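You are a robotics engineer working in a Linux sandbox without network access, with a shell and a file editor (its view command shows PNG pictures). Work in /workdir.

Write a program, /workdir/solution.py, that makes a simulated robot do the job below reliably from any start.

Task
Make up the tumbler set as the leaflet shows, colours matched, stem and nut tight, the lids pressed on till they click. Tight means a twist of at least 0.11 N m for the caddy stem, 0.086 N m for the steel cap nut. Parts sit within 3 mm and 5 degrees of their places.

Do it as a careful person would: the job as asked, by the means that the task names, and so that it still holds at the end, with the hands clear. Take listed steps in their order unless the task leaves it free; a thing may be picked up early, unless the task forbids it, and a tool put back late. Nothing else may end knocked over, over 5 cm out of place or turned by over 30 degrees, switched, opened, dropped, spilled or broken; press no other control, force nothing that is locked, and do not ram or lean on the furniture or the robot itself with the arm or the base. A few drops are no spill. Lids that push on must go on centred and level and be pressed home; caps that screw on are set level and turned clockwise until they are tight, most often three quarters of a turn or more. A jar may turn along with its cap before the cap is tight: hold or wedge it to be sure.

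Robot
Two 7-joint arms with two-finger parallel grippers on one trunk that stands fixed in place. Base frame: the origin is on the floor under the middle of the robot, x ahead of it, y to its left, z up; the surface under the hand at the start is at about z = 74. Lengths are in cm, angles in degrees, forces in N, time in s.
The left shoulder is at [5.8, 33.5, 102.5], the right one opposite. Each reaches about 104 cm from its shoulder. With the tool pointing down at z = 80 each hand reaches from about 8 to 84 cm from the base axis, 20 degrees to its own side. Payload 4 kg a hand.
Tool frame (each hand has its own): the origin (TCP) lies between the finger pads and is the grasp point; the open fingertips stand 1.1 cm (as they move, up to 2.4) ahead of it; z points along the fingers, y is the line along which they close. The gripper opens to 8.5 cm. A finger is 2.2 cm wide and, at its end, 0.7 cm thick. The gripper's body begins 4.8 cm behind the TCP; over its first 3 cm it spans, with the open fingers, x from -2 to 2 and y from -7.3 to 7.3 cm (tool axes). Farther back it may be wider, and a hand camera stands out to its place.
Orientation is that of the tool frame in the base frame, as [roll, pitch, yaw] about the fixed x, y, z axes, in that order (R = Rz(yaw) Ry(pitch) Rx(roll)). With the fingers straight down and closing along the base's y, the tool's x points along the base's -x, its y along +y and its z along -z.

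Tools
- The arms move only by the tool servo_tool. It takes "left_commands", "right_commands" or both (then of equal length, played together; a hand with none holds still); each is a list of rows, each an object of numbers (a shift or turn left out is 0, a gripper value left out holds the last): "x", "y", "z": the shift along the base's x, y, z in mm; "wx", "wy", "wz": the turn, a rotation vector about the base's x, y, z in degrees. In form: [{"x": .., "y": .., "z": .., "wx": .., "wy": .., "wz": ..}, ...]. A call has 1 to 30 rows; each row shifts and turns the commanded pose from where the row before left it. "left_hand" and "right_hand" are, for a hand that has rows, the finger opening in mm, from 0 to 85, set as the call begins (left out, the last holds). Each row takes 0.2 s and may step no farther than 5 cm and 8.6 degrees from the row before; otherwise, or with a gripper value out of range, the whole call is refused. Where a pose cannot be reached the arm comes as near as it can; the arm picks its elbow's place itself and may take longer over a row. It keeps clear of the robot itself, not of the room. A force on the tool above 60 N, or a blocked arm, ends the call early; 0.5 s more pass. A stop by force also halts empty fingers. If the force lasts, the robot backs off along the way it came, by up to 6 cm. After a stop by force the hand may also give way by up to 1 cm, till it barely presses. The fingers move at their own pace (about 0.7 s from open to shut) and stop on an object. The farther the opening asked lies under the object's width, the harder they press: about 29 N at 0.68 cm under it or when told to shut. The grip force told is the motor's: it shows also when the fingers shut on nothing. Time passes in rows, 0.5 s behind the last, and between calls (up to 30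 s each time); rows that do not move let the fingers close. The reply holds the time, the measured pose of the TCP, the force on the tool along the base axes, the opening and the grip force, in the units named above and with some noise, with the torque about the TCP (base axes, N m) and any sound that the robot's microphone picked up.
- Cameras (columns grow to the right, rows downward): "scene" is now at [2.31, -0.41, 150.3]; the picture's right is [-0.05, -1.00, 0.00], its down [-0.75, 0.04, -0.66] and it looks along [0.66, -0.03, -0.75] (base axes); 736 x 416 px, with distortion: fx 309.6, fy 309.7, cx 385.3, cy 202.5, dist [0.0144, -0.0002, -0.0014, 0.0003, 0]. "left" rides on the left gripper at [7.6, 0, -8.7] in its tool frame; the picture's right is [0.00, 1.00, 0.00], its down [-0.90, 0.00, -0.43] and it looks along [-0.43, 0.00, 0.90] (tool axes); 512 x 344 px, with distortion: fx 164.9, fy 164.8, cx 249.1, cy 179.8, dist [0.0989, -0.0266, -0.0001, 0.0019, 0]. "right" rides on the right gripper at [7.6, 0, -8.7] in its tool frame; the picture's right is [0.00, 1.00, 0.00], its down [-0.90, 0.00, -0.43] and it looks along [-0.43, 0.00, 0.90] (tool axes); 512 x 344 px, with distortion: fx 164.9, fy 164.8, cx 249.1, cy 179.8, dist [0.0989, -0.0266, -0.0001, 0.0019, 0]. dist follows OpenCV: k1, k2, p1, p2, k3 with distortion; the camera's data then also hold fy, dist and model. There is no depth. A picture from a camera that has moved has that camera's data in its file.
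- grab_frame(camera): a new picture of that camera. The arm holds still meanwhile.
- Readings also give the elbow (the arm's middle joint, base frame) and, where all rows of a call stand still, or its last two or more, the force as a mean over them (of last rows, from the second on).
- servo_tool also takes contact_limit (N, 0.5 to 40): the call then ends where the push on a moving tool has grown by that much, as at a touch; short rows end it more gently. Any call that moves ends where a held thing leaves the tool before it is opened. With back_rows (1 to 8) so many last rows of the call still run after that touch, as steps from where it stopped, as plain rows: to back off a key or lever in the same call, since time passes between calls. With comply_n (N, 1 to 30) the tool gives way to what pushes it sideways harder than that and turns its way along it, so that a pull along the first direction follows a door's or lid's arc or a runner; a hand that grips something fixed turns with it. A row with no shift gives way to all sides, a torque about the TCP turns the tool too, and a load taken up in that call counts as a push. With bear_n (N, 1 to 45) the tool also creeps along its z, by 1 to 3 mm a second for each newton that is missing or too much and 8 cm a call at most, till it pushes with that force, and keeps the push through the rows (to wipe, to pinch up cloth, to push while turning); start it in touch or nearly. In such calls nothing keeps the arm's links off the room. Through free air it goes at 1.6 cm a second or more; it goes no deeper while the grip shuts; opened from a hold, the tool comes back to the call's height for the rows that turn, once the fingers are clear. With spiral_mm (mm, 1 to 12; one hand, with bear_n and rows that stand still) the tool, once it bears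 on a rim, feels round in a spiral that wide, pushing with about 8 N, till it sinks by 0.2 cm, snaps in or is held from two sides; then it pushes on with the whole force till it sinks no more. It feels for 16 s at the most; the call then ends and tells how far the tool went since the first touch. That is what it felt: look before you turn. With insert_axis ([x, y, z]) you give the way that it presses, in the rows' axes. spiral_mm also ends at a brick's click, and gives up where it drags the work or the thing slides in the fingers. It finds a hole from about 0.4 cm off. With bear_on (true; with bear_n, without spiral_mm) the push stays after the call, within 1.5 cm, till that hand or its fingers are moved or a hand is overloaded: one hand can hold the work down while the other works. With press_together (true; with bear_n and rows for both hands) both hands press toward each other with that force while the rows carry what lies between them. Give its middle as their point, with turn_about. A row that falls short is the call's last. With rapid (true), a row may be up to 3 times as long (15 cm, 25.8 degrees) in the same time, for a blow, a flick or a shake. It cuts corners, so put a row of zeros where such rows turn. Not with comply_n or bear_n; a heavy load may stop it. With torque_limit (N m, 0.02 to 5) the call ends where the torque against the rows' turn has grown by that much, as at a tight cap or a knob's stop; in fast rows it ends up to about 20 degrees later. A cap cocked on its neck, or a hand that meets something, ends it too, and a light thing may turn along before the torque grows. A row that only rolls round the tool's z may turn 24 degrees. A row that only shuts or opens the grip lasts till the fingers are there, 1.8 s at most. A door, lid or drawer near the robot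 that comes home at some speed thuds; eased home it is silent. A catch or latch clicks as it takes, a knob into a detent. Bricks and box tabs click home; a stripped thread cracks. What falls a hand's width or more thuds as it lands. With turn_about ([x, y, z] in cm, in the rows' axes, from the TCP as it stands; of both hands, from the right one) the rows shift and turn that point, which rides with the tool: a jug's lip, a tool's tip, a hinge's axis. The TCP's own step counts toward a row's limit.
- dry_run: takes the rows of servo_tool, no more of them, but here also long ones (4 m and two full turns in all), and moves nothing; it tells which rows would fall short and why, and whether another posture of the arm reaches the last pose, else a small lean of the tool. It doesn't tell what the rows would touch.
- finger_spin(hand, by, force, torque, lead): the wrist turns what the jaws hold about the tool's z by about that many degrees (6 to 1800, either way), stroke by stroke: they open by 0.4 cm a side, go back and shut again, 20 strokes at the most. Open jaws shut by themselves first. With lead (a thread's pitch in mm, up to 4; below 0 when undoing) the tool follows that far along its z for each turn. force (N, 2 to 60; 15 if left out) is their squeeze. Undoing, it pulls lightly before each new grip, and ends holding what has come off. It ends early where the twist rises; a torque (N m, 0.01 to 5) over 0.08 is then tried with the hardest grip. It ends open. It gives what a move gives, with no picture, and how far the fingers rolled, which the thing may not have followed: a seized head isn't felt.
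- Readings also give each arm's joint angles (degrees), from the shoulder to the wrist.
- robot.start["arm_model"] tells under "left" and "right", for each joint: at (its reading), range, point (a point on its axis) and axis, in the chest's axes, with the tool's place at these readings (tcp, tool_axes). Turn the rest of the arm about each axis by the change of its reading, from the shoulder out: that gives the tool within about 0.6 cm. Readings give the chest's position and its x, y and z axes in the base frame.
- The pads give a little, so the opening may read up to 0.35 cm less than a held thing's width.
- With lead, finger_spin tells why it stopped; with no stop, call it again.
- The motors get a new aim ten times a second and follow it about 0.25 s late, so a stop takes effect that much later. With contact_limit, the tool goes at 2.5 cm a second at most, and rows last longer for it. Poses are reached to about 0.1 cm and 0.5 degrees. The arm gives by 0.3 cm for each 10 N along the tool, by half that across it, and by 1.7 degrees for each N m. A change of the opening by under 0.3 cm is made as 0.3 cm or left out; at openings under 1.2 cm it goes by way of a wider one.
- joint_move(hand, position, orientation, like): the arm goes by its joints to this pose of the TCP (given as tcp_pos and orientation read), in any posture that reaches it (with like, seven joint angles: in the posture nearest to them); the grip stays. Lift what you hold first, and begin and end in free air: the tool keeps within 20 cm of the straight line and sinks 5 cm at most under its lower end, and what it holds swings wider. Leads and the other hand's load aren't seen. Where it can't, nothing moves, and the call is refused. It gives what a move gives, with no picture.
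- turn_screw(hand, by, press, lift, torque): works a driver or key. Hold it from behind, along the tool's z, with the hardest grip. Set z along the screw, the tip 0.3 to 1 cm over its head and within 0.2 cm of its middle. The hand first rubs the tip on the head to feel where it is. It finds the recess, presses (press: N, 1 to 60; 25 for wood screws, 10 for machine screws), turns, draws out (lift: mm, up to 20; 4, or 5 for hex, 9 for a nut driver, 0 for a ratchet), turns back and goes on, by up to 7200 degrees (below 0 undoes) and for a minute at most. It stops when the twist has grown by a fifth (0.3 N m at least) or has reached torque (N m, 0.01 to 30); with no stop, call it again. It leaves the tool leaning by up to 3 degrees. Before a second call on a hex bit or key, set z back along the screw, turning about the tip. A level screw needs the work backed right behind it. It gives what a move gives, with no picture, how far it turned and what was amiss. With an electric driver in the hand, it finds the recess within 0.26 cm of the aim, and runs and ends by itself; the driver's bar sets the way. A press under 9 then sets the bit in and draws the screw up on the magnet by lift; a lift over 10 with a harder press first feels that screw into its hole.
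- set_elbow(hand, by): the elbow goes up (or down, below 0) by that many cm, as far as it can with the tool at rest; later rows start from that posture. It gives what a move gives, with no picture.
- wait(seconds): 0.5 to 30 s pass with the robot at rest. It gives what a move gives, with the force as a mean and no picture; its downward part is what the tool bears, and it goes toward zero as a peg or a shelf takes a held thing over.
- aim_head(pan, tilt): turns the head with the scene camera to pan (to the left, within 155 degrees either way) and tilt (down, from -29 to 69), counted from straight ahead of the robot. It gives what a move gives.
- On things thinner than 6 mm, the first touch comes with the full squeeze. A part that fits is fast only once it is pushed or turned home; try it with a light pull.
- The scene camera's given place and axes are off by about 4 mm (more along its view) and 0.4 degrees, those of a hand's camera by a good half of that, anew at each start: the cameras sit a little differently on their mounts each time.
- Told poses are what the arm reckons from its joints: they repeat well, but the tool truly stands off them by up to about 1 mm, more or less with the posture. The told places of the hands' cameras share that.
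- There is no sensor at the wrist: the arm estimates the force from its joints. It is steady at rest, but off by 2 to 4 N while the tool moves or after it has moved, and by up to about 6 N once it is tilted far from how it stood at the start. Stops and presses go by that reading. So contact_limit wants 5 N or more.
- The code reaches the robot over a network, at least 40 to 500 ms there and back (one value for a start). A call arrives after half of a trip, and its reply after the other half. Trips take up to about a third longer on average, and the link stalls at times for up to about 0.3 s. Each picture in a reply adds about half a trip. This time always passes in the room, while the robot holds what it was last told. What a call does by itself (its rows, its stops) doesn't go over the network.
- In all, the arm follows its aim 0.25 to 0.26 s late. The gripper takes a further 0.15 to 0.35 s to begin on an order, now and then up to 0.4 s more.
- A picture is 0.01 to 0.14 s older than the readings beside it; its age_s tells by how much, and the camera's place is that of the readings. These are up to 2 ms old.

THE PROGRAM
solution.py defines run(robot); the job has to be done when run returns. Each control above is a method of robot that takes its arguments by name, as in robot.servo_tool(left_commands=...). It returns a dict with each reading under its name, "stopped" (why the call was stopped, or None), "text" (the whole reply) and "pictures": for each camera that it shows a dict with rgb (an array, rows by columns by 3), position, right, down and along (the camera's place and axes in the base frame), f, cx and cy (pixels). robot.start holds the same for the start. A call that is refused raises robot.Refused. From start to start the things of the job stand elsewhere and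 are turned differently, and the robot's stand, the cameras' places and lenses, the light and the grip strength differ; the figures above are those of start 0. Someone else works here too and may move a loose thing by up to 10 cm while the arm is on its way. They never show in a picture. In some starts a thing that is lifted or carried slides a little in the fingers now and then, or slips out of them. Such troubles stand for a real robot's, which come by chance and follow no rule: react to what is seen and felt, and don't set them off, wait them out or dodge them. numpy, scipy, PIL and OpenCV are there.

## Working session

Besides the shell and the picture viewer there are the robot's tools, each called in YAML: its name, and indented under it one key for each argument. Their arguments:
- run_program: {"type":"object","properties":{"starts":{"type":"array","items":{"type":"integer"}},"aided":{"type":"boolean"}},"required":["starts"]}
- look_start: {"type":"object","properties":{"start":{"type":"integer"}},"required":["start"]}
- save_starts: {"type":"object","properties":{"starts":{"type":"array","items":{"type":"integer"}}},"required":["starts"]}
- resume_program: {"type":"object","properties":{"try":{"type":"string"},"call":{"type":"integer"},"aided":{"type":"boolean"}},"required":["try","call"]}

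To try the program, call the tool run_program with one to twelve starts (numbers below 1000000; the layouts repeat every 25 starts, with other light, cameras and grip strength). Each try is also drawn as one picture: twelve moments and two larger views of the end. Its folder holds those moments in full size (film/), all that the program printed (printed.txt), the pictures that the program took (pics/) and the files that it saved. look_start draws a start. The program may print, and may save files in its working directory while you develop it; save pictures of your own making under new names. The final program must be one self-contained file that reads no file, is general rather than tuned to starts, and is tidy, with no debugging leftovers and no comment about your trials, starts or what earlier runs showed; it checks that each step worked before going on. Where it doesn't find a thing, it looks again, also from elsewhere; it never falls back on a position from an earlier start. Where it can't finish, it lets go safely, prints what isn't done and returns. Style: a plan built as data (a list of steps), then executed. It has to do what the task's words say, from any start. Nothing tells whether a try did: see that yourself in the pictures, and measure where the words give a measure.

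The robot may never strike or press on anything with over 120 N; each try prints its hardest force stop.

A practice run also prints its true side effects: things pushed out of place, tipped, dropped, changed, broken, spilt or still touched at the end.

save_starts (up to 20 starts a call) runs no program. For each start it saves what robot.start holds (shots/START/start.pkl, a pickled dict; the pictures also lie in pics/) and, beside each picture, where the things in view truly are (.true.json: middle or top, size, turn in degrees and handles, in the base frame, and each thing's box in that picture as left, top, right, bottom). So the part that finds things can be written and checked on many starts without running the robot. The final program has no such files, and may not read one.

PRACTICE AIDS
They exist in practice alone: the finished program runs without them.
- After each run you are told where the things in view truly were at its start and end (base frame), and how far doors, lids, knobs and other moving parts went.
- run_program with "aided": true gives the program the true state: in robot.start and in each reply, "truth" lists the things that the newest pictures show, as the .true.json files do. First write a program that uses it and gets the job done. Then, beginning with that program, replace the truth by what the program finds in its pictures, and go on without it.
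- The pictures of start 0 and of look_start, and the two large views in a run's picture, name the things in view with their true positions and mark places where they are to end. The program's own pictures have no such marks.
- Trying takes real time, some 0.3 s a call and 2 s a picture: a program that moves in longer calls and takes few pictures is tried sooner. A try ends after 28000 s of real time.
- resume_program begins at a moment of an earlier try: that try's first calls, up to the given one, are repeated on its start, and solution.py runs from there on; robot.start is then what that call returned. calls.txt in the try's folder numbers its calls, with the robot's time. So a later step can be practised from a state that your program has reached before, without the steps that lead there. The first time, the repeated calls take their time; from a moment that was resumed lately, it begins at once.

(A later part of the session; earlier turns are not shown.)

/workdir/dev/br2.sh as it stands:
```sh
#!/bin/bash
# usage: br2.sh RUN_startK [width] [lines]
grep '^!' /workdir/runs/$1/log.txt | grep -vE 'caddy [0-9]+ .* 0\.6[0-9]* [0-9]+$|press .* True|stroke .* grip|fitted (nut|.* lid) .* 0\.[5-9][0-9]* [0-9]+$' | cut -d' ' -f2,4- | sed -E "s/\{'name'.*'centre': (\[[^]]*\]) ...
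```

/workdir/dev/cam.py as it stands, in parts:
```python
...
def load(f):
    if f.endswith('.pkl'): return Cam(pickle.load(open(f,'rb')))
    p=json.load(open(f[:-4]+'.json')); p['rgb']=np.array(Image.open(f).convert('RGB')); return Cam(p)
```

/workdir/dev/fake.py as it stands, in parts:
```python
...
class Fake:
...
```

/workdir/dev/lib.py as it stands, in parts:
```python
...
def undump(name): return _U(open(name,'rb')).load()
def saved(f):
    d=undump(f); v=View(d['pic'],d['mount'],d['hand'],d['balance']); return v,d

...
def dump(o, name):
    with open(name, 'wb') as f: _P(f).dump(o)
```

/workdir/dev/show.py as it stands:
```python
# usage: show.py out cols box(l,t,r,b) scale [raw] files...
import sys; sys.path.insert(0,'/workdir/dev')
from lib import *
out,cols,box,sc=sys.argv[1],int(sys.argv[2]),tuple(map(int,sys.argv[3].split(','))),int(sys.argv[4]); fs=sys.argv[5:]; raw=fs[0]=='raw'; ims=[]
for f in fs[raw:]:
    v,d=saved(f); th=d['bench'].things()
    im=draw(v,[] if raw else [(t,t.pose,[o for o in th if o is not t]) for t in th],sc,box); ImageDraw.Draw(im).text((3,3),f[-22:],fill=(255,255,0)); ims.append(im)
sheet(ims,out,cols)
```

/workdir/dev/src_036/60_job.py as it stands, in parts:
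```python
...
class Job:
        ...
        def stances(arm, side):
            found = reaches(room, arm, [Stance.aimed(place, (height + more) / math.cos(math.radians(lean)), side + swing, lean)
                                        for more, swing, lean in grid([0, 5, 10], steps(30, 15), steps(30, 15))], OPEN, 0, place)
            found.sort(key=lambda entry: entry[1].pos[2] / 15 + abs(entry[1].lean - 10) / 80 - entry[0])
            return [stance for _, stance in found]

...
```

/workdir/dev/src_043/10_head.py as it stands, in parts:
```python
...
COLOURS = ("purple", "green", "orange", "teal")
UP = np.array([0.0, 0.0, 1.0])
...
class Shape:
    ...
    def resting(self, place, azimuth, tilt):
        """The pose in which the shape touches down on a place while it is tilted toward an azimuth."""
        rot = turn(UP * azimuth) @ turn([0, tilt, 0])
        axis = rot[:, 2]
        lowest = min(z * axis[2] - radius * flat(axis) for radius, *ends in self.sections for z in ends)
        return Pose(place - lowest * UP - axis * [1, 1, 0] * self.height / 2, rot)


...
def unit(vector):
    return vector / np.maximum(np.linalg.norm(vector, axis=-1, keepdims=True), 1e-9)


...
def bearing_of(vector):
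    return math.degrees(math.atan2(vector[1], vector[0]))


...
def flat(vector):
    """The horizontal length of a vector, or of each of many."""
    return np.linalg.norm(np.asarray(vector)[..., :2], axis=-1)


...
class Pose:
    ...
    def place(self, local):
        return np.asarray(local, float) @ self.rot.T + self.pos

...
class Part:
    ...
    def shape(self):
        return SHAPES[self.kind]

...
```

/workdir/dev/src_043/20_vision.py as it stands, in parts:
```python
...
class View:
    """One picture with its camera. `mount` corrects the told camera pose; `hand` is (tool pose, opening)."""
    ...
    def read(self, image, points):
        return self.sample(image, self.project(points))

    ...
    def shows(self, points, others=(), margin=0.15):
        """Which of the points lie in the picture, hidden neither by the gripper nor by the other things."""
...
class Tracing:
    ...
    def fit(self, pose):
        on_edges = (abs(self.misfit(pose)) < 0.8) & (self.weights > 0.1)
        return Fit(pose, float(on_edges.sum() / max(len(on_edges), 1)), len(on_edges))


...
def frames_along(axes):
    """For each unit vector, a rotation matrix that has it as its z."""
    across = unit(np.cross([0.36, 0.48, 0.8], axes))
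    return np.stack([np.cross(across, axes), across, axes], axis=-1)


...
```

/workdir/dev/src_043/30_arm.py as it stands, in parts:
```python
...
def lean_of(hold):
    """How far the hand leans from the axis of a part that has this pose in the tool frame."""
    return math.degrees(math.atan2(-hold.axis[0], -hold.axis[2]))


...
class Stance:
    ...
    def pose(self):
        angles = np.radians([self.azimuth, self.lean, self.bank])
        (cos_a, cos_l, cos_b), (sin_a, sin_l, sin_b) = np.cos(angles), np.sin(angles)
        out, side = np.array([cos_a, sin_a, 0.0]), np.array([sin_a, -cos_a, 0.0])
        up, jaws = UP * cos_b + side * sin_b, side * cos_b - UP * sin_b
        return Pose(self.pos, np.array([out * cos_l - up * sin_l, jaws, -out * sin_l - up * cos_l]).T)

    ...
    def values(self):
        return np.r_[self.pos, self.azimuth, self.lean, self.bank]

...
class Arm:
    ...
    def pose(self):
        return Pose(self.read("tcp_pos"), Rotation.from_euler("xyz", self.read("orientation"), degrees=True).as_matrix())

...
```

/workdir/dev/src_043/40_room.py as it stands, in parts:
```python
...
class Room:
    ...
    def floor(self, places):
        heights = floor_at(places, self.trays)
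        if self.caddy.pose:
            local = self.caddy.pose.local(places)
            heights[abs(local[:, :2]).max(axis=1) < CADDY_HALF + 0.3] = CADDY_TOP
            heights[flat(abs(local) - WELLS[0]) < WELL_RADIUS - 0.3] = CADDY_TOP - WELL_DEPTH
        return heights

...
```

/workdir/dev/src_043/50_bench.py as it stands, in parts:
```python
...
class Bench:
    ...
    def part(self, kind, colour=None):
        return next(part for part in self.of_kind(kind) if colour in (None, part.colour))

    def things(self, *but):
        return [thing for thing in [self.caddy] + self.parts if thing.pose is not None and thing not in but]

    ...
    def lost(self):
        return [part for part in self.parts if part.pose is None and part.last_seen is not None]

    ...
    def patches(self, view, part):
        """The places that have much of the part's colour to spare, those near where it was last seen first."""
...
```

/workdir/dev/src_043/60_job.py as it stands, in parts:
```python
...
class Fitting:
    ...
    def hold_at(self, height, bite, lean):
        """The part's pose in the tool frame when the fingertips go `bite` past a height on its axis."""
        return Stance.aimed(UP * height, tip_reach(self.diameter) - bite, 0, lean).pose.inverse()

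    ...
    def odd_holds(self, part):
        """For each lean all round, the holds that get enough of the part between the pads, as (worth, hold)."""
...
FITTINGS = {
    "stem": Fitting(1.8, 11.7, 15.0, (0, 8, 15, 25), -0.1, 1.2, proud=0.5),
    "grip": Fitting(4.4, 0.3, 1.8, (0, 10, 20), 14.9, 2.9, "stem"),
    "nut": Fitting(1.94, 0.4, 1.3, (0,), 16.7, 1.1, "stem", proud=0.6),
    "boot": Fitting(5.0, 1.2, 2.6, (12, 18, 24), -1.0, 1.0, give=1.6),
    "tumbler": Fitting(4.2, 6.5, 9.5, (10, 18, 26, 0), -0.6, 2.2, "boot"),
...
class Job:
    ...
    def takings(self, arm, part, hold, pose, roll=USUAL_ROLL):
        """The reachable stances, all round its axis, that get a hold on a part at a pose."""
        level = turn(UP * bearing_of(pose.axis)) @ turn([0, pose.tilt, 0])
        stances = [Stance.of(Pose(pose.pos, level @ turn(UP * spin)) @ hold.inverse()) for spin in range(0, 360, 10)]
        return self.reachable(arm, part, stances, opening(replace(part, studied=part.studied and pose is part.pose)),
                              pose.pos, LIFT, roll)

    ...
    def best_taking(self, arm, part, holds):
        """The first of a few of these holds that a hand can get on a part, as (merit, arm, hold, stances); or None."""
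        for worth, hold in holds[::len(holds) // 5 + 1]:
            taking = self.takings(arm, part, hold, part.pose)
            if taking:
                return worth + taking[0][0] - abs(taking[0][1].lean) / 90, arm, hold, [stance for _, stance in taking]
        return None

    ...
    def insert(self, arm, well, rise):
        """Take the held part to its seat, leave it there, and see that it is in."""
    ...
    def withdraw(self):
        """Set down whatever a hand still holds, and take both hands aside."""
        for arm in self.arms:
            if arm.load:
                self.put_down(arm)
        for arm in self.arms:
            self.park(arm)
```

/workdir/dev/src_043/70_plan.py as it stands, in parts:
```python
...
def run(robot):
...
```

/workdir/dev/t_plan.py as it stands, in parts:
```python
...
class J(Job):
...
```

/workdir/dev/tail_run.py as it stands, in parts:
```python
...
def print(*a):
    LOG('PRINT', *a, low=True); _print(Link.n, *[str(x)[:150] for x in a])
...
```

View /tmp/a.png

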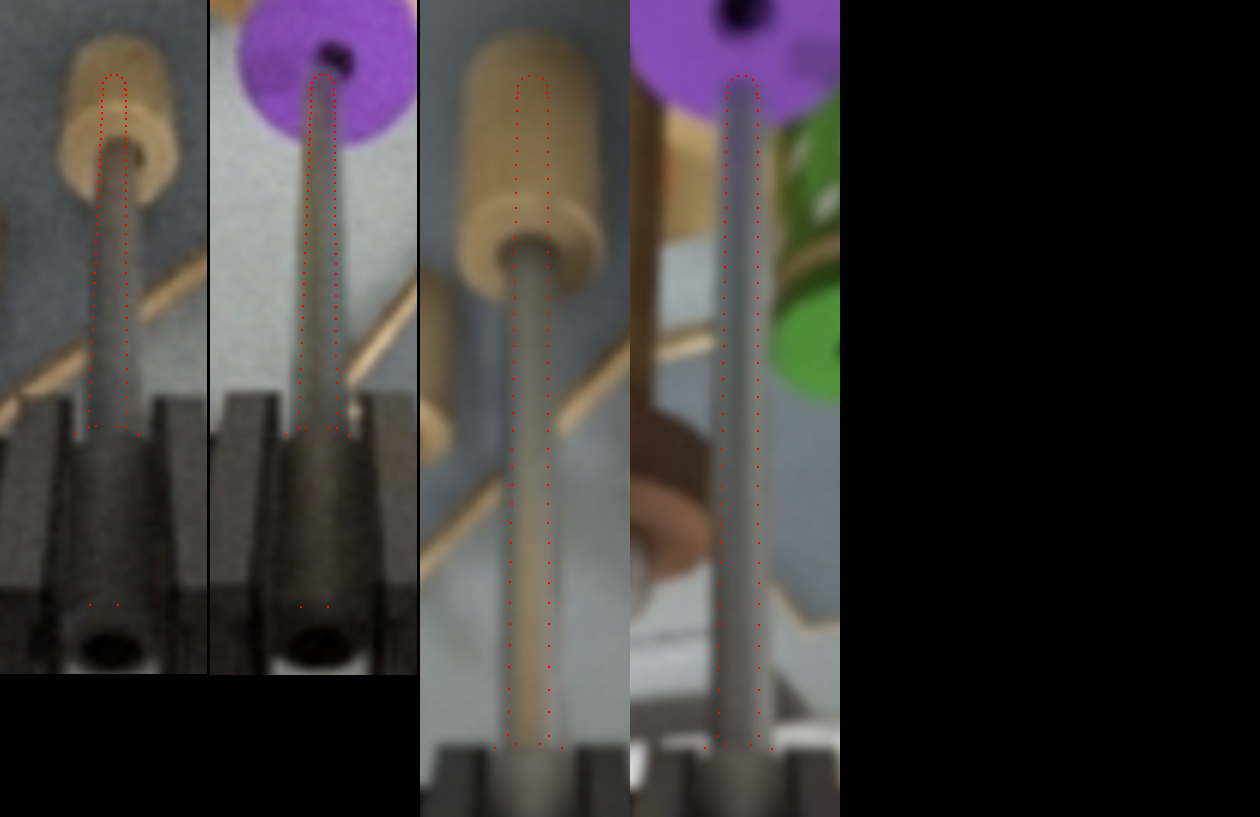

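```bash
cd /workdir/runs; export OMP_NUM_THREADS=1; for s in 21 23; do bash ../dev/br2.sh 043_start$s 150 300 | grep -B4 -m1 'neither hand'; done; cat ../dev/t_fallen.py; cat ../dev/fake.py | head -60
```

```text
761 study orange tumbler [70.8 11.2 75.25] [70.67 10. 76.1 ] [-0.07 -1. -0. ] 0.84 261 3
761 ends 0.06 3
761 truth [70.7, 10.3, 76.1] 90
761 truth [62.9, -12.3, 75.4] 0
761  near right tumbler in: neither hand can take the orange tumbler
549  far right boot in: the green boot slipped out (on purpose)
565 study green boot [61.6 -3.2 75.25] [61.27 -3.66 77.7 ] [0.9 0.43 -0. ] 0.61 284 3
565 ends 0.06 3
565 truth [61.3, -3.6, 77.6] 90
565  far right boot in: neither hand can take the green boot
# usage: t_fallen.py layout kind tilt count
import sys; args=sys.argv[1:]; sys.argv=sys.argv[:1]
exec(open('/workdir/dev/t_plan.py').read())
n,kind,tilt,count=int(args[0]),args[1],float(args[2]),int(args[3]); rnd=np.random.default_rng(n)
class K(J):
    def let_go(s,arm,foot,width=None):
        s.laid=arm.pose@arm.hold; s.log+=f' t{s.laid.tilt:.0f}'; p=arm.load; m=s.laid.place(UP*p.shape.height/2); m[2]=s.bench.room(p).floor(m[None])[0]; t=s.laid.tilt; s.laid=p.shape.resting(m,bearing_of(s.laid.axis),0 if t<62 else 90 if t<120 else 180); J.let_go(s,arm,foot)
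    def find(s,part,seat=None): part.pose=s.laid; part.studied=True
    def pick(s,part,arm,hold,stances):
        s.log+=f' pick {arm.side[0]} L{stances[0].lean:.0f}b{stances[0].bank:.0f}/{stances[0].azimuth%360:.0f} lam{lean_of(hold):.0f} h{-hold.pos@hold.axis:.1f}'; J.pick(s,part,arm,hold,stances)
f=Fake(n); f.scene=pic(f'/workdir/runs/005_start{n}/x_scene.pkl'); job=K(f); job.f=f; job.log=''; job.survey(); b=job.bench
b.part('nut').pose=spot(handview(f'/workdir/runs/005_start{n}/x_r0.pkl'),b.part('nut'),list(b.trays.values()),b.things())[0]
job.draw_caddy_near(job.arms[1]); job.withdraw()
for k in range(count):
    j=copy.deepcopy(job); b=j.bench; j.log=''; t0=time.time()
    steps_=[s for s in make_plan() if s.action is Job.fit]; idx=rnd.choice([i for i,s in enumerate(steps_) if s.arguments[0]==kind])
    for s in steps_[:idx]:
        a=(s.arguments+(None,))[:2]; p=j.part_for(*a); p.pose=Pose(j.seat(*a)); b.caddy.parts.append(p)
    a=(steps_[idx].arguments+(None,))[:2]; p=j.part_for(*a); room=b.room(p)
    while True:
        place=np.array([rnd.uniform(49,74),b.caddy.pose.pos[1]+rnd.uniform(-35,35),0]); place[2]=room.floor(place[None])[0]
        p.pose=p.shape.resting(place,rnd.uniform(0,360),tilt); p.studied=True
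        if replace(p,pose=p.pose.shifted(UP*.3)) and room.part_gap(replace(p,pose=p.pose.shifted(UP*.3)))>0.2 and place[2]<76: break
    pose=p.pose
    if len(args)>4 and k!=int(args[4]): continue
    VERBOSE[0]=len(args)>4
    try: j.fit(*a)
    except Trouble as e: j.log+=f' [{e}]'
    print(p.name,place.round(),pose.axis.round(1),j.log,f'cpu {time.time()-t0:.0f}',flush=True)
"""Kinematic stand-in for planner tests (dev only)."""
import sys; sys.path.insert(0,'/workdir/dev')
from lib import *
class Refused(Exception): pass
class Fake:
    Refused=Refused
    def __init__(s,n):
        s.start=pickle.load(open(f'/workdir/shots/{n}/start.pkl','rb')); s.clock=0; s.calls=0
        s.C={h:Chain(s.start,h) for h in ('left','right')}; s.q={h:np.array(s.start[h+'_joint angles']) for h in s.C}
        s.aim={h:s.C[h].forward(s.q[h])[0] for h in s.C}; s.w={h:8.5 for h in s.C}
    def elbow(s,h,q):
        C=s.C[h]; link=Pose(np.zeros(3))
        for p,r in list(zip(C.points,turn(C.axes*(q-C.rest)[:,None])))[:3]: link=link@Pose(p-r@p,r)
        return link.place(C.points[3])
    def reply(s):
        r=dict(stopped=None,text='',clock=s.clock); s.calls+=1
        for h in s.C:
            t=s.C[h].forward(s.q[h])[0]
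            r.update({h+'_tcp_pos':t.pos,h+'_orientation':Rotation.from_matrix(t.rot).as_euler('xyz',degrees=True),h+'_joint angles':s.q[h],h+'_width':s.w[h],h+'_elbow':s.elbow(h,s.q[h]),h+'_force':np.zeros(3)})
        return r
    def ik(s,h,g):
        C=s.C[h]; q=s.q[h]
        for _ in range(3):
            t,_,J=C.forward(q); m=np.r_[(g.pos-t.pos)/100,Rotation.from_matrix(g.rot@t.rot.T).as_rotvec()]
            q=q+np.degrees(J.T@np.linalg.solve(J@J.T+1e-5*np.eye(6),m))
        if np.any(q<C.limits[:,0]-.5) or np.any(q>C.limits[:,1]+.5): s.bad=getattr(s,'bad',0)+1; s.bad==1 and print('   FAKE: limit',h,q.round())
        s.q[h]=q
    def servo_tool(s,**k):
        for h in s.C:
            if h+'_hand' in k: s.w[h]=k[h+'_hand']/10
            for r in k.get(h+'_commands',[]):
                d=np.array([r.get(a,0) for a in 'xyz'])/10; w=np.array([r.get('w'+a,0) for a in 'xyz'])
                if np.linalg.norm(d)>5 or np.linalg.norm(w)>8.6: raise Refused(f'row too long {d} {w}')
                s.aim[h]=Pose(s.aim[h].pos+d,turn(w)@s.aim[h].rot); s.clock+=.2
                if d.any() or w.any(): s.ik(h,s.aim[h])
        s.clock+=.9; return s.reply()
    def set_elbow(s,hand,by):
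        C=s.C[hand]; goal=s.elbow(hand,s.q[hand])[2]+by
        for _ in range(80):
            q=s.q[hand]; n=np.linalg.svd(C.forward(q)[2])[2][-1]*2; z=s.elbow(hand,q)[2]
            c=min((q+n,q-n),key=lambda x:abs(s.elbow(hand,x)[2]-goal))
            if abs(s.elbow(hand,c)[2]-goal)>=abs(z-goal) or np.any(c<C.limits[:,0]) or np.any(c>C.limits[:,1]): break
            s.q[hand]=c; s.ik(hand,s.aim[hand])
        s.clock+=2; return s.reply()
    def grab_frame(s,camera): return dict(pictures={camera:s.scene})
    def joint_move(s,hand,position,orientation,like):
        s.q[hand]=np.array(like,float); s.aim[hand]=Pose(np.array(position),Rotation.from_euler('xyz',orientation,degrees=True).as_matrix()); s.ik(hand,s.aim[hand]); s.ik(hand,s.aim[hand]); return s.reply()
```

```bash
cd /workdir/runs; export OMP_NUM_THREADS=1; ls 043_start21 | grep '^v76'; ls 043_start23 | grep '^v56'; python ../dev/show.py /tmp/a.png 2 0,0,512,300 2 raw 043_start21/v761.pkl 043_start23/v565.pkl; cat ../dev/t_plan.py | head -50
```

```text
v761.pkl
v768.pkl
v561.pkl
v565.pkl
import sys; sys.path.insert(0,'/workdir/dev')
from fake import *
import lib
def look(arm):
    if arm.load: arm.load.pose=arm.pose@arm.hold
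Arm.look=look
class J(Job):
    def check_caddy(s,arm): pass
    def sight_before_taking(s,arm,part): s.f.gripw=FITTINGS[part.kind].diameter; return True
    def measure_load(s,*a,**k): return Fit(None,1,100)
    def measure_fitted(s,*a): return True
    def lower(s,arm,seated): arm.glide(seated); return True
    def let_go(s,arm,foot,width=None):
        p=arm.load; s.log+=f' {p.colour[0]}{p.kind[0]}:{arm.side[0]}{arm.stance.lean:.0f}/{arm.stance.azimuth%360:.0f}'; Job.let_go(s,arm,foot)
    def put_down(s,*a): s.log+=' *'; Job.put_down(s,*a)
Bench.caddy_sighted=lambda *a:True; Bench.knocked_out=lambda *a:False
st=Fake.servo_tool
def servo(s,**k):
    if k.get('contact_limit')==5:
        for h in s.C:
            if h+'_commands' in k: k[h+'_commands']=k[h+'_commands'][:-3]
    for h in s.C:
        if k.get(h+'_hand')==0: k[h+'_hand']=10*s.gripw
    r=st(s,**k); r['text']='snap'; r.update({h+'_grasp_force':0 for h in s.C}); return r
Fake.servo_tool=servo
import copy; rt=Room.route; T=[]; ALL=[]
def route(*a):
    t=time.process_time(); r=rt(*a); T.append((round(time.process_time()-t,1),r and len(r))); ALL.append(copy.deepcopy((a,r))); return r
Room.route=route
for n in map(int,[a for a in sys.argv[1:] if a!='-v']):
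    VERBOSE[0]='-v' in sys.argv; T.clear()
    t0=time.time(); f=Fake(n); f.scene=pic(f'/workdir/runs/005_start{n}/x_scene.pkl'); job=J(f); job.f=f; job.log=''; job.survey(); b=job.bench
    b.part('nut').pose=spot(handview(f'/workdir/runs/005_start{n}/x_r0.pkl'),b.part('nut'),list(b.trays.values()),b.things())[0]
    try:
        for arm in job.arms[::-1]:
            inward = unit((arm.chain.shoulder - b.caddy.pose.pos) * [1, 1, 0])
            for height, swing, lean in CALIBRATION_VIEWS:
                job.go(arm, [Stance(b.caddy.pose.pos + back * inward + UP * height, 180 + arm.chain.outward * swing, lean) for back in (2, 5, 8, 11)])
            if arm.side=='right': job.draw_caddy_near(arm)
        for step in make_plan()[1:]:
            if step.action is Job.screw_down: continue
            try: step.action(job,*step.arguments)
            except Trouble as e:
                job.log+=f' [{step.aim}: {e}]'
                if step.action is Job.fit:
                    part=job.part_for(step.arguments[0],(step.arguments+(None,))[1]); part.pose=Pose(job.seat(part.kind,(step.arguments+(None,))[1])); b.caddy.parts.append(part)
                for a in job.arms: a.load=None
    except Trouble as e: job.log+=f' [{e}]'
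    print(n,job.log,f'calls {f.calls} clock {f.clock:.0f} cpu {time.time()-t0:.0f} routes {len(T)} {sum(t for t,_ in T):.0f}s', 'failed',sum(not t[1] for t in T),flush=True); dump(ALL,f'/tmp/routes{n}.pkl'); ALL.clear()
```

View /tmp/a.png

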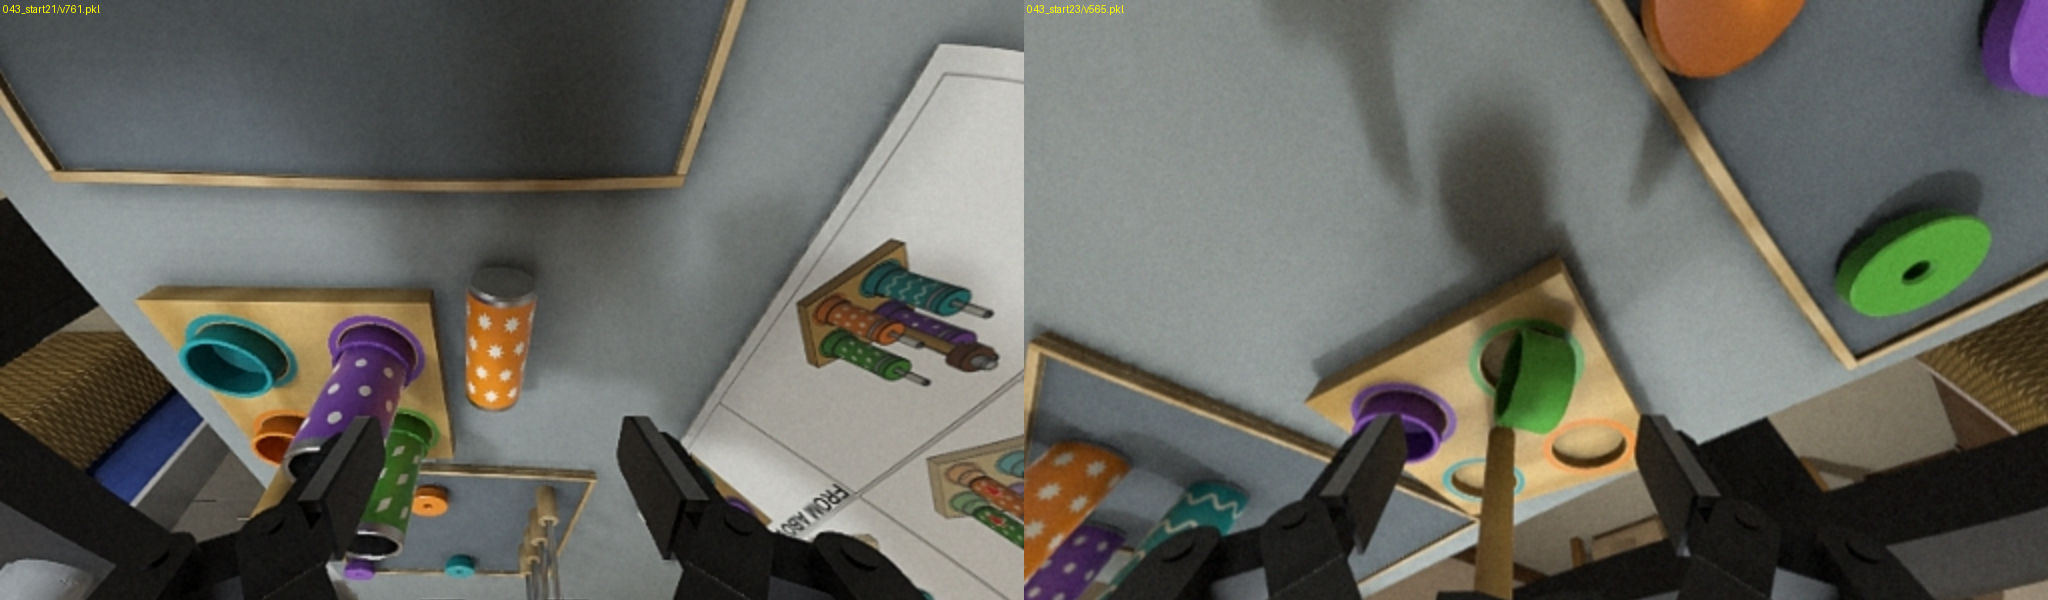

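```bash
cd /workdir; export OMP_NUM_THREADS=1; cat > dev/t_case.py <<'E'
# planner on a saved state: case(run, vfile, kind, colour, middle, axis) -> job, part
import sys; args=sys.argv[1:]; sys.argv=sys.argv[:1]
exec(open('/workdir/dev/t_plan.py').read())
class K(J):
    def let_go(s,arm,foot,width=None):
        s.laid=arm.pose@arm.hold; s.log+=f' t{s.laid.tilt:.0f}'; p=arm.load; m=s.laid.place(UP*p.shape.height/2); m[2]=s.bench.room(p).floor(m[None])[0]; t=s.laid.tilt; s.laid=p.shape.resting(m,bearing_of(s.laid.axis),0 if t<62 else 90 if t<120 else 180); J.let_go(s,arm,foot)
    def find(s,part,seat=None): part.pose=s.laid; part.studied=True
    def pick(s,part,arm,hold,stances):
        s.log+=f' pick {arm.side[0]} L{stances[0].lean:.0f}b{stances[0].bank:.0f}/{stances[0].azimuth%360:.0f} lam{lean_of(hold):.0f} h{-hold.pos@hold.axis:.1f}'; J.pick(s,part,arm,hold,stances)
def case(run,v,kind,middle,axis,colour=None):
    n=int(run.split('start')[1])%25; f=Fake(n); job=K(f); job.f=f; job.log=''; job.bench=undump(f'/workdir/runs/{run}/v{v:03d}.pkl')['bench']; job.withdraw()
    p=next(p for p in job.bench.lost() if p.kind==kind); axis=unit(np.array(axis,float)); p.pose=Pose(np.array(middle)-axis*p.shape.height/2,frames_along(axis)); p.studied=True
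    return job,p
def finish(job,p):
    well=job.bench.caddy.colours.index(p.colour) if p.colour in COLOURS else sum(q.kind=='straw' for q in job.bench.caddy.parts) if p.kind=='straw' else None
    t0=time.time()
    try: job.fit(p.kind,well)
    except Trouble as e: job.log+=f' [{e}]'
    print(p.name,job.log,f'cpu {time.time()-t0:.0f}',flush=True)
E
cat > /tmp/k1.py <<'E'
exec(open('/workdir/dev/t_case.py').read())
job,p=case('043_start21',761,'tumbler',[70.67,10,76.1],[-.07,-1,0]); print(job.bench.caddy.pose.pos,job.bench.caddy.pose.yaw,[ (t.pos,t.yaw) for t in job.bench.trays.values()])
room=job.bench.room(p); fit=FITTINGS['tumbler']
for holds in fit.odd_holds(p):
    if holds: print(round(lean_of(holds[0][1])),len(holds),[bool(job.best_taking(a,p,holds)) for a in job.arms])
for h in (2,3,4,5):
  for lean in (80,90,100,110,120):
    hold=fit.hold_at(h,.9,lean); print(h,lean,[len(job.takings(a,p,hd,p.pose)) for a in job.arms for hd in (hold,fit.hold_at(h,.9,-lean))],end=' | ')
  print()
E
python /tmp/k1.py
```

```text
[57.89  4.94 76.2 ] 0.22743389946617706 [(array([64.4 , 34.  , 75.25]), -1.0), (array([ 64.4 , -22.  ,  75.25]), -5.0)]
-110 10 [False, False]
-100 8 [False, False]
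-90 8 [False, False]
-80 8 [False, False]
-70 10 [False, False]
-60 10 [False, False]
-50 12 [False, False]
-40 8 [False, False]
20 6 [False, False]
30 12 [False, False]
40 12 [False, False]
50 12 [False, False]
60 10 [False, False]
70 10 [False, False]
80 8 [False, False]
90 8 [False, False]
100 8 [False, False]
110 10 [False, False]
2 80 [0, 0, 0, 0] | 2 90 [1, 1, 0, 0] | 2 100 [2, 2, 0, 0] | 2 110 [3, 3, 0, 0] | 2 120 [1, 3, 0, 0] | 
3 80 [0, 0, 0, 0] | 3 90 [0, 0, 0, 0] | 3 100 [0, 0, 0, 0] | 3 110 [3, 3, 0, 0] | 3 120 [3, 3, 0, 0] | 
4 80 [0, 0, 0, 0] | 4 90 [0, 0, 0, 0] | 4 100 [0, 0, 0, 0] | 4 110 [0, 0, 0, 0] | 4 120 [3, 3, 0, 0] | 
5 80 [0, 0, 0, 0] | 5 90 [0, 0, 0, 0] | 5 100 [0, 0, 0, 0] | 5 110 [0, 0, 0, 0] | 5 120 [1, 1, 0, 0] | 
```

```bash
cd /workdir/runs; export OMP_NUM_THREADS=1; cat > /tmp/c2.py <<'E'
import sys,re,os; sys.path.insert(0,'/workdir/dev')
from lib import *
cases=[]
for f in sorted(glob.glob('04[13]_*/log.txt')):
    L=open(f).read().split('\n'); run=f[:-8]
    for i,l in enumerate(L):
        if 'DROP nut' in l or 'straw slipped' in l:
            n0=int(l.split()[1]); true=None; n1=n0+90
            for m in L[i+1:]:
                if 'DROP' in m: break
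                if 'study nut' in m:
                    w=re.findall(r'-?\d+\.?\d*',m); 
                    if float(w[-3])>0.55 and int(w[-2])>40: true=np.array(w[5:8],float); n1=int(w[0]); break
            if run=='043_start12': true=np.array([58.4,-2.6,77]); n1=420
            if run=='043_start20': true=np.array([59.2,-8,77]); n1=400
            if run=='043_start22': continue
            if run=='043_start11': true=np.array([53.2,-9.7,75.5]); n1=1100
            if true is None: continue
            for n in range(n0,n1):
                g=f'{run}/v{n:03d}.pkl'
                if os.path.exists(g):
                    d=undump(g)
                    if abs(d['hand'][0].pos[2]-100)<.5 and any(p.pose is None and p.colour=='steel' for p in d['bench'].parts): cases.append((g,true))
pickle.dump(cases,open('/tmp/steel_cases.pkl','wb')); print(len(cases))
E
python /tmp/c2.py; cat > /tmp/c3.py <<'E'
import sys; sys.path.insert(0,'/workdir/dev')
from lib import *
cases=pickle.load(open('/tmp/steel_cases.pkl','rb')); old=View.steel
def parts(self):
    vivid, bright = (np.clip(100 * self.hsv[..., channel], 0, 255).astype(np.uint8) for channel in (1, 2))
    uv, ub = (cv2.medianBlur(layer, 31).astype(np.float32) for layer in (vivid, bright)); return vivid,bright,uv,ub
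def v1(self):
    vivid,bright,uv,ub=parts(self); c=(bright-ub)/(ub+10)
    return np.clip((c-.12)/.12,0,1)*(vivid<35)
def v2(self):
    vivid,bright,uv,ub=parts(self); c=(bright-ub)/(ub+10)
    return np.clip((np.maximum(c,np.where(c>-.15,(uv-vivid-15)/100,0))-.12)/.12,0,1)*(vivid<35)
def v3(self):
    o=old(self); vivid,bright,uv,ub=parts(self)
    top=cv2.morphologyEx(bright,cv2.MORPH_TOPHAT,np.ones((15,15)))/(bright+10.)
    sp=cv2.dilate(((top>.25)&(vivid<30)&(bright>ub)).astype(np.float32),np.ones((9,9)))
    return o*(.3+.7*sp)
for g,true in cases:
    v,d=saved(g); b=d['bench']; part=next(p for p in b.parts if p.pose is None and p.colour=='steel' and p.kind!='pin'); o=[]
    if not v.shows(true[None],b.things(b.caddy),-.1)[0]: print(g,'hidden'); continue
    for fn in (old,v1,v2,v3):
        View.steel=fn; pl=list(islice(b.patches(v,part),9)); o.append(f"{next((i for i,p in enumerate(pl) if flat(p-true)<2.6),'-')}/{len(pl)}")
    print(g,true.round(),o,flush=True)
E
python /tmp/c3.py
```

```text
12
043_start11/v1014.pkl [ 53. -10.  76.] ['0/3', '0/1', '0/1', '0/2']
043_start11/v1065.pkl hidden
043_start11/v1069.pkl hidden
043_start11/v1099.pkl [ 53. -10.  76.] ['0/2', '0/1', '0/1', '0/2']
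043_start12/v342.pkl hidden
043_start12/v361.pkl hidden
043_start12/v365.pkl [58. -3. 77.] ['2/3', '-/0', '-/0', '0/1']
043_start14/v250.pkl [ 71. -19.  75.] ['0/5', '-/0', '-/0', '0/2']
043_start20/v308.pkl hidden
043_start20/v340.pkl [59. -8. 77.] ['-/2', '-/0', '-/0', '-/0']
043_start20/v380.pkl [59. -8. 77.] ['3/9', '-/0', '-/0', '0/6']
043_start21/v260.pkl [ 65. -17.  76.] ['0/6', '0/1', '0/1', '0/3']
```

```bash
cd /workdir/runs; export OMP_NUM_THREADS=1; cat /tmp/n2.py | head -30; grep -E 'DROP|study|nut' 041_start1/log.txt | head -8 | cut -c1-140; ls 041_start1 | head -30 | tr '\n' ' '
```

```text
import sys,re; sys.path.insert(0,'/workdir/dev')
from lib import *
import lib; lib.KINDS+=('Band',)
def nutviews(s):
    out=[]
    for l in open(f'/workdir/runs/041_start{s}/log.txt'):
        m=re.match(r'! (\d+) \d+ NUTVIEW \w+ \[(.*?)\] \[(.*?)\]',l)
        if m: v,d=saved(f'/workdir/runs/041_start{s}/v{int(m[1]):03d}.pkl'); out.append((v,d,np.array(m[2].split(),float),np.array(m[3].split(),float)))
    return out
if __name__=='__main__':
    ims=[]
    for s in map(int,sys.argv[1:]):
        vs=nutviews(s)
        for k in range(8):
            if k>=len(vs): ims.append(Image.new('RGB',(10,10))); continue
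            v,d,p,st=vs[k]; c=v.project(p); rr=24
            im=draw(v,[],4,(c[0]-rr,c[1]-rr,c[0]+rr,c[1]+rr)); ImageDraw.Draw(im).text((3,3),f'{s}: az{st[3]:.0f} l{st[4]:.0f}',fill=(255,255,0)); ims.append(im)
    sheet(ims,'/tmp/a.png',8,cell=180)
  54 103 sight nut [ 0.17 -0.05  0.  ] 0.0 0.9
  59 112 grip nut right [ 68.17 -22.45  77.4  160.     0.    -0.  ] 1.95 25.1
  68 128 grip nut right [ 68.17 -22.45  77.4   65.26  -0.    -0.  ] 1.95 25.4
  69 128 load nut 0.76 29 [ 0.01  0.01 -0.  ] 0.32
! 73 140 DROP nut flat [ 62.53 -17.88  85.87] 4 10.4
calls.txt ck_00.pkl film film.png log.txt pics printed.txt solution.py v008.pkl v011.pkl v014.pkl v017.pkl v020.pkl v024.pkl v031.pkl v035.pkl v039.pkl v042.pkl v045.pkl v049.pkl v054.pkl v069.pkl v082.pkl v086.pkl v089.pkl v092.pkl v096.pkl v099.pkl v104.pkl v108.pkl 
```

```bash
cd /workdir/runs; export OMP_NUM_THREADS=1; cat /tmp/n3.py | head -30; cat ../dev/e_nut.py | head -40
```

```text
import sys,re,os; sys.path.insert(0,'/workdir/dev'); sys.path.insert(0,'/tmp')
from lib import *
from n2 import nutviews
def cases():
    P={1:(62.8,-19.6),2:(62.8,-8.8),3:(53.6,-5.6),5:(60,8),6:(54,-34.8),7:(55.6,-23.2),8:(56.8,14.8),10:(58,9.2),13:(58.4,12.8),14:(61.6,-14.8)}
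    for s,p in P.items():
        vs=nutviews(s); b=vs[0][1]['bench']
        for tag,sel in (('a',(0,2,4)),('b',(5,6,7))):
            yield f'{s}{tag}',[vs[k][0] for k in sel],b,np.r_[p,75.25]
    for r,ns,pl in (('039_start21',(293,297,301),(61,-4.7)),('039_start21',(350,354,358),(61,-4.7)),('039_start21',(368,372,376),(61,-4.7))):
        vs=[saved(f'/workdir/runs/{r}/v{n}.pkl') for n in ns]; yield r[-2:]+str(ns[0]),[v for v,_ in vs],vs[0][1]['bench'],np.r_[pl,75.25]
ims=[]
for name,views,b,place in cases():
    p=b.part('nut'); p.pose=None; room=b.room(); t=time.time()
    places=grid(steps(2.1,.15),steps(2.1,.15),[0])+place; places[:,2]=room.floor(places)
    fit=measure_nut(views,p,places,room.things); p.pose=fit.pose
    print(name,p.middle,round(p.pose.tilt),round(bearing_of(p.pose.axis)),round(fit.support,2),fit.points,round(time.time()-t,1),flush=True)
    for v in views:
        c=v.project(p.middle); r=18; im=draw(v,[(p,p.pose,room.things)],4,(c[0]-r,c[1]-r,c[0]+r,c[1]+r)); ImageDraw.Draw(im).text((3,3),name,fill=(255,255,0)); ims.append(im)
sheet(ims,'/tmp/b.png',12,cell=115)

def drop(job, kind, well, how, rnd):
    """dev only: take a part and let it fall."""
    b = job.bench; part = job.part_for(kind, well); fitting = FITTINGS[kind]; seat = job.seat(kind, well); rise = fitting.depth + HOVER
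    arm = job.fetch(part, seat, rise); room = b.room(part)
    for k in range(200):
        tilt, height = rnd.uniform(-8, 8) * (how != 'seat'), rnd.uniform(3, 16)
        if how == 'seat':
            place = seat + np.r_[rnd.normal(0, 0.45, 2), 0]; height = fitting.depth + rnd.uniform(0.4, 1.5)
        elif how == 'caddy':
            place = b.caddy.pose.place(np.r_[rnd.uniform(-9.5, 9.5, 2), 0]); height = rnd.uniform(3.2, 6) + (9 if kind in ('grip', 'nut', 'lid') else 0)
            if flat(place - b.caddy.pose.pos) < 5: continue
        else:
            place = np.array([rnd.uniform(54, 70), b.caddy.pose.pos[1] + rnd.uniform(-32, 32), 0]); place[2] = room.floor(place[None])[0]
            rim = min(flat(t.place(square_outline(TRAY_HALF, 0.8)) - place).min() for t in b.trays.values())
            if place[2] > 76 or flat(room.points[room.points[:, 2] > 75.4] - place).min() < 5.5: continue
            if how == 'rim' and not 0.6 < rim < 1.8: continue
            if how == 'side':
                tilt, height = -rnd.uniform(*((15, 35) if part.shape.slender else (45, 75))), rnd.uniform(1.5, 4)
                if place[2] < 74.3 or rim < 4: continue
        stances = [Stance.holding(arm.hold, part.shape.resting(place, az, tilt), az).raised(height) for az in rnd.permutation(np.arange(0, 360, 15))]
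        stances = [s for s in stances if arm.chain.ease(s) > 1 and room.gap(arm.hand, s) > 0.35 and min(room.hand_gap(s, fitting.diameter + SLACK)) > 0.5]
        if stances and job.way(arm, stances, 0):
            job.go(arm, stances); break
    else:
        return LOG('no drop', low=True)
    part.pose = arm.pose @ arm.hold; arm.load = None
    LOG('DROP', part.name, how, part.middle, round(part.pose.tilt), round(height, 1), low=True)
    part.lose(); arm.jaws(fitting.diameter + SLACK); arm.stay(8); job.recover()

def run(robot):
    job, plan = Job(robot), make_plan(); rnd = np.random.default_rng(5 + int(100 * robot.start['left_tcp_pos'][0]))
    if not carry_out(job, plan[0]): return
    nut = job.bench.part('nut')
    def views(place, tag):
        arm = job.arm_for(place)
        for lean, ahead, sides in ((25, 5, (0, 60, 120, -60, -120)), (0, 5, (0, 120, -120))):
            for side in sides:
                try:
                    st = [Stance.aimed(place, ahead + more, 180 + side * arm.chain.outward + sw, l) for more in (0, 2, 5) for l in (lean, lean - 12) for sw in (0, 15, -15)]
```

```bash
cd /workdir/runs; export OMP_NUM_THREADS=1; cat > /tmp/c2b.py <<'E'
import sys,re,os; sys.path.insert(0,'/workdir/dev')
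from lib import *
cases=pickle.load(open('/tmp/steel_cases.pkl','rb'))
P={1:(62.8,-19.6),2:(62.8,-8.8),3:(53.6,-5.6),5:(60,8),6:(54,-34.8),7:(55.6,-23.2),8:(56.8,14.8),10:(58,9.2),13:(58.4,12.8),14:(61.6,-14.8)}
for s,p in P.items():
    for g in sorted(glob.glob(f'041_start{s}/v*.pkl')):
        d=undump(g)
        if abs(d['hand'][0].pos[2]-100)<.5 and d['bench'].part('nut').pose is None and d['bench'].part('nut').last_seen is not None: cases.append((g,np.r_[p,75.8]))
pickle.dump(cases,open('/tmp/steel_cases.pkl','wb')); print(len(cases))
E
python /tmp/c2b.py; python /tmp/c3.py | grep -v hidden
```

```text
30
043_start11/v1014.pkl [ 53. -10.  76.] ['0/3', '0/1', '0/1', '0/2']
043_start11/v1099.pkl [ 53. -10.  76.] ['0/2', '0/1', '0/1', '0/2']
043_start12/v365.pkl [58. -3. 77.] ['2/3', '-/0', '-/0', '0/1']
043_start14/v250.pkl [ 71. -19.  75.] ['0/5', '-/0', '-/0', '0/2']
043_start20/v340.pkl [59. -8. 77.] ['-/2', '-/0', '-/0', '-/0']
043_start20/v380.pkl [59. -8. 77.] ['3/9', '-/0', '-/0', '0/6']
043_start21/v260.pkl [ 65. -17.  76.] ['0/6', '0/1', '0/1', '0/3']
041_start1/v082.pkl [ 63. -20.  76.] ['0/4', '0/1', '0/1', '0/1']
041_start2/v105.pkl [63. -9. 76.] ['0/4', '-/0', '0/1', '0/1']
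041_start2/v109.pkl [63. -9. 76.] ['0/2', '-/0', '0/1', '0/1']
041_start2/v113.pkl [63. -9. 76.] ['0/5', '-/0', '-/0', '-/0']
041_start3/v081.pkl [54. -6. 76.] ['0/6', '-/1', '-/1', '-/1']
041_start5/v082.pkl [60.  8. 76.] ['2/7', '-/5', '-/5', '2/7']
041_start6/v082.pkl [ 54. -35.  76.] ['0/4', '0/1', '0/1', '0/1']
041_start7/v103.pkl [ 56. -23.  76.] ['-/1', '-/0', '-/0', '-/0']
041_start8/v085.pkl [57. 15. 76.] ['0/3', '2/3', '2/3', '0/3']
041_start10/v081.pkl [58.  9. 76.] ['0/4', '-/1', '-/1', '0/2']
041_start13/v081.pkl [58. 13. 76.] ['0/4', '0/2', '0/2', '0/1']
041_start14/v139.pkl [ 62. -15.  76.] ['0/3', '-/0', '-/0', '0/1']
041_start14/v143.pkl [ 62. -15.  76.] ['-/1', '-/0', '-/0', '-/0']
041_start14/v148.pkl [ 62. -15.  76.] ['0/8', '0/1', '0/1', '0/1']
```

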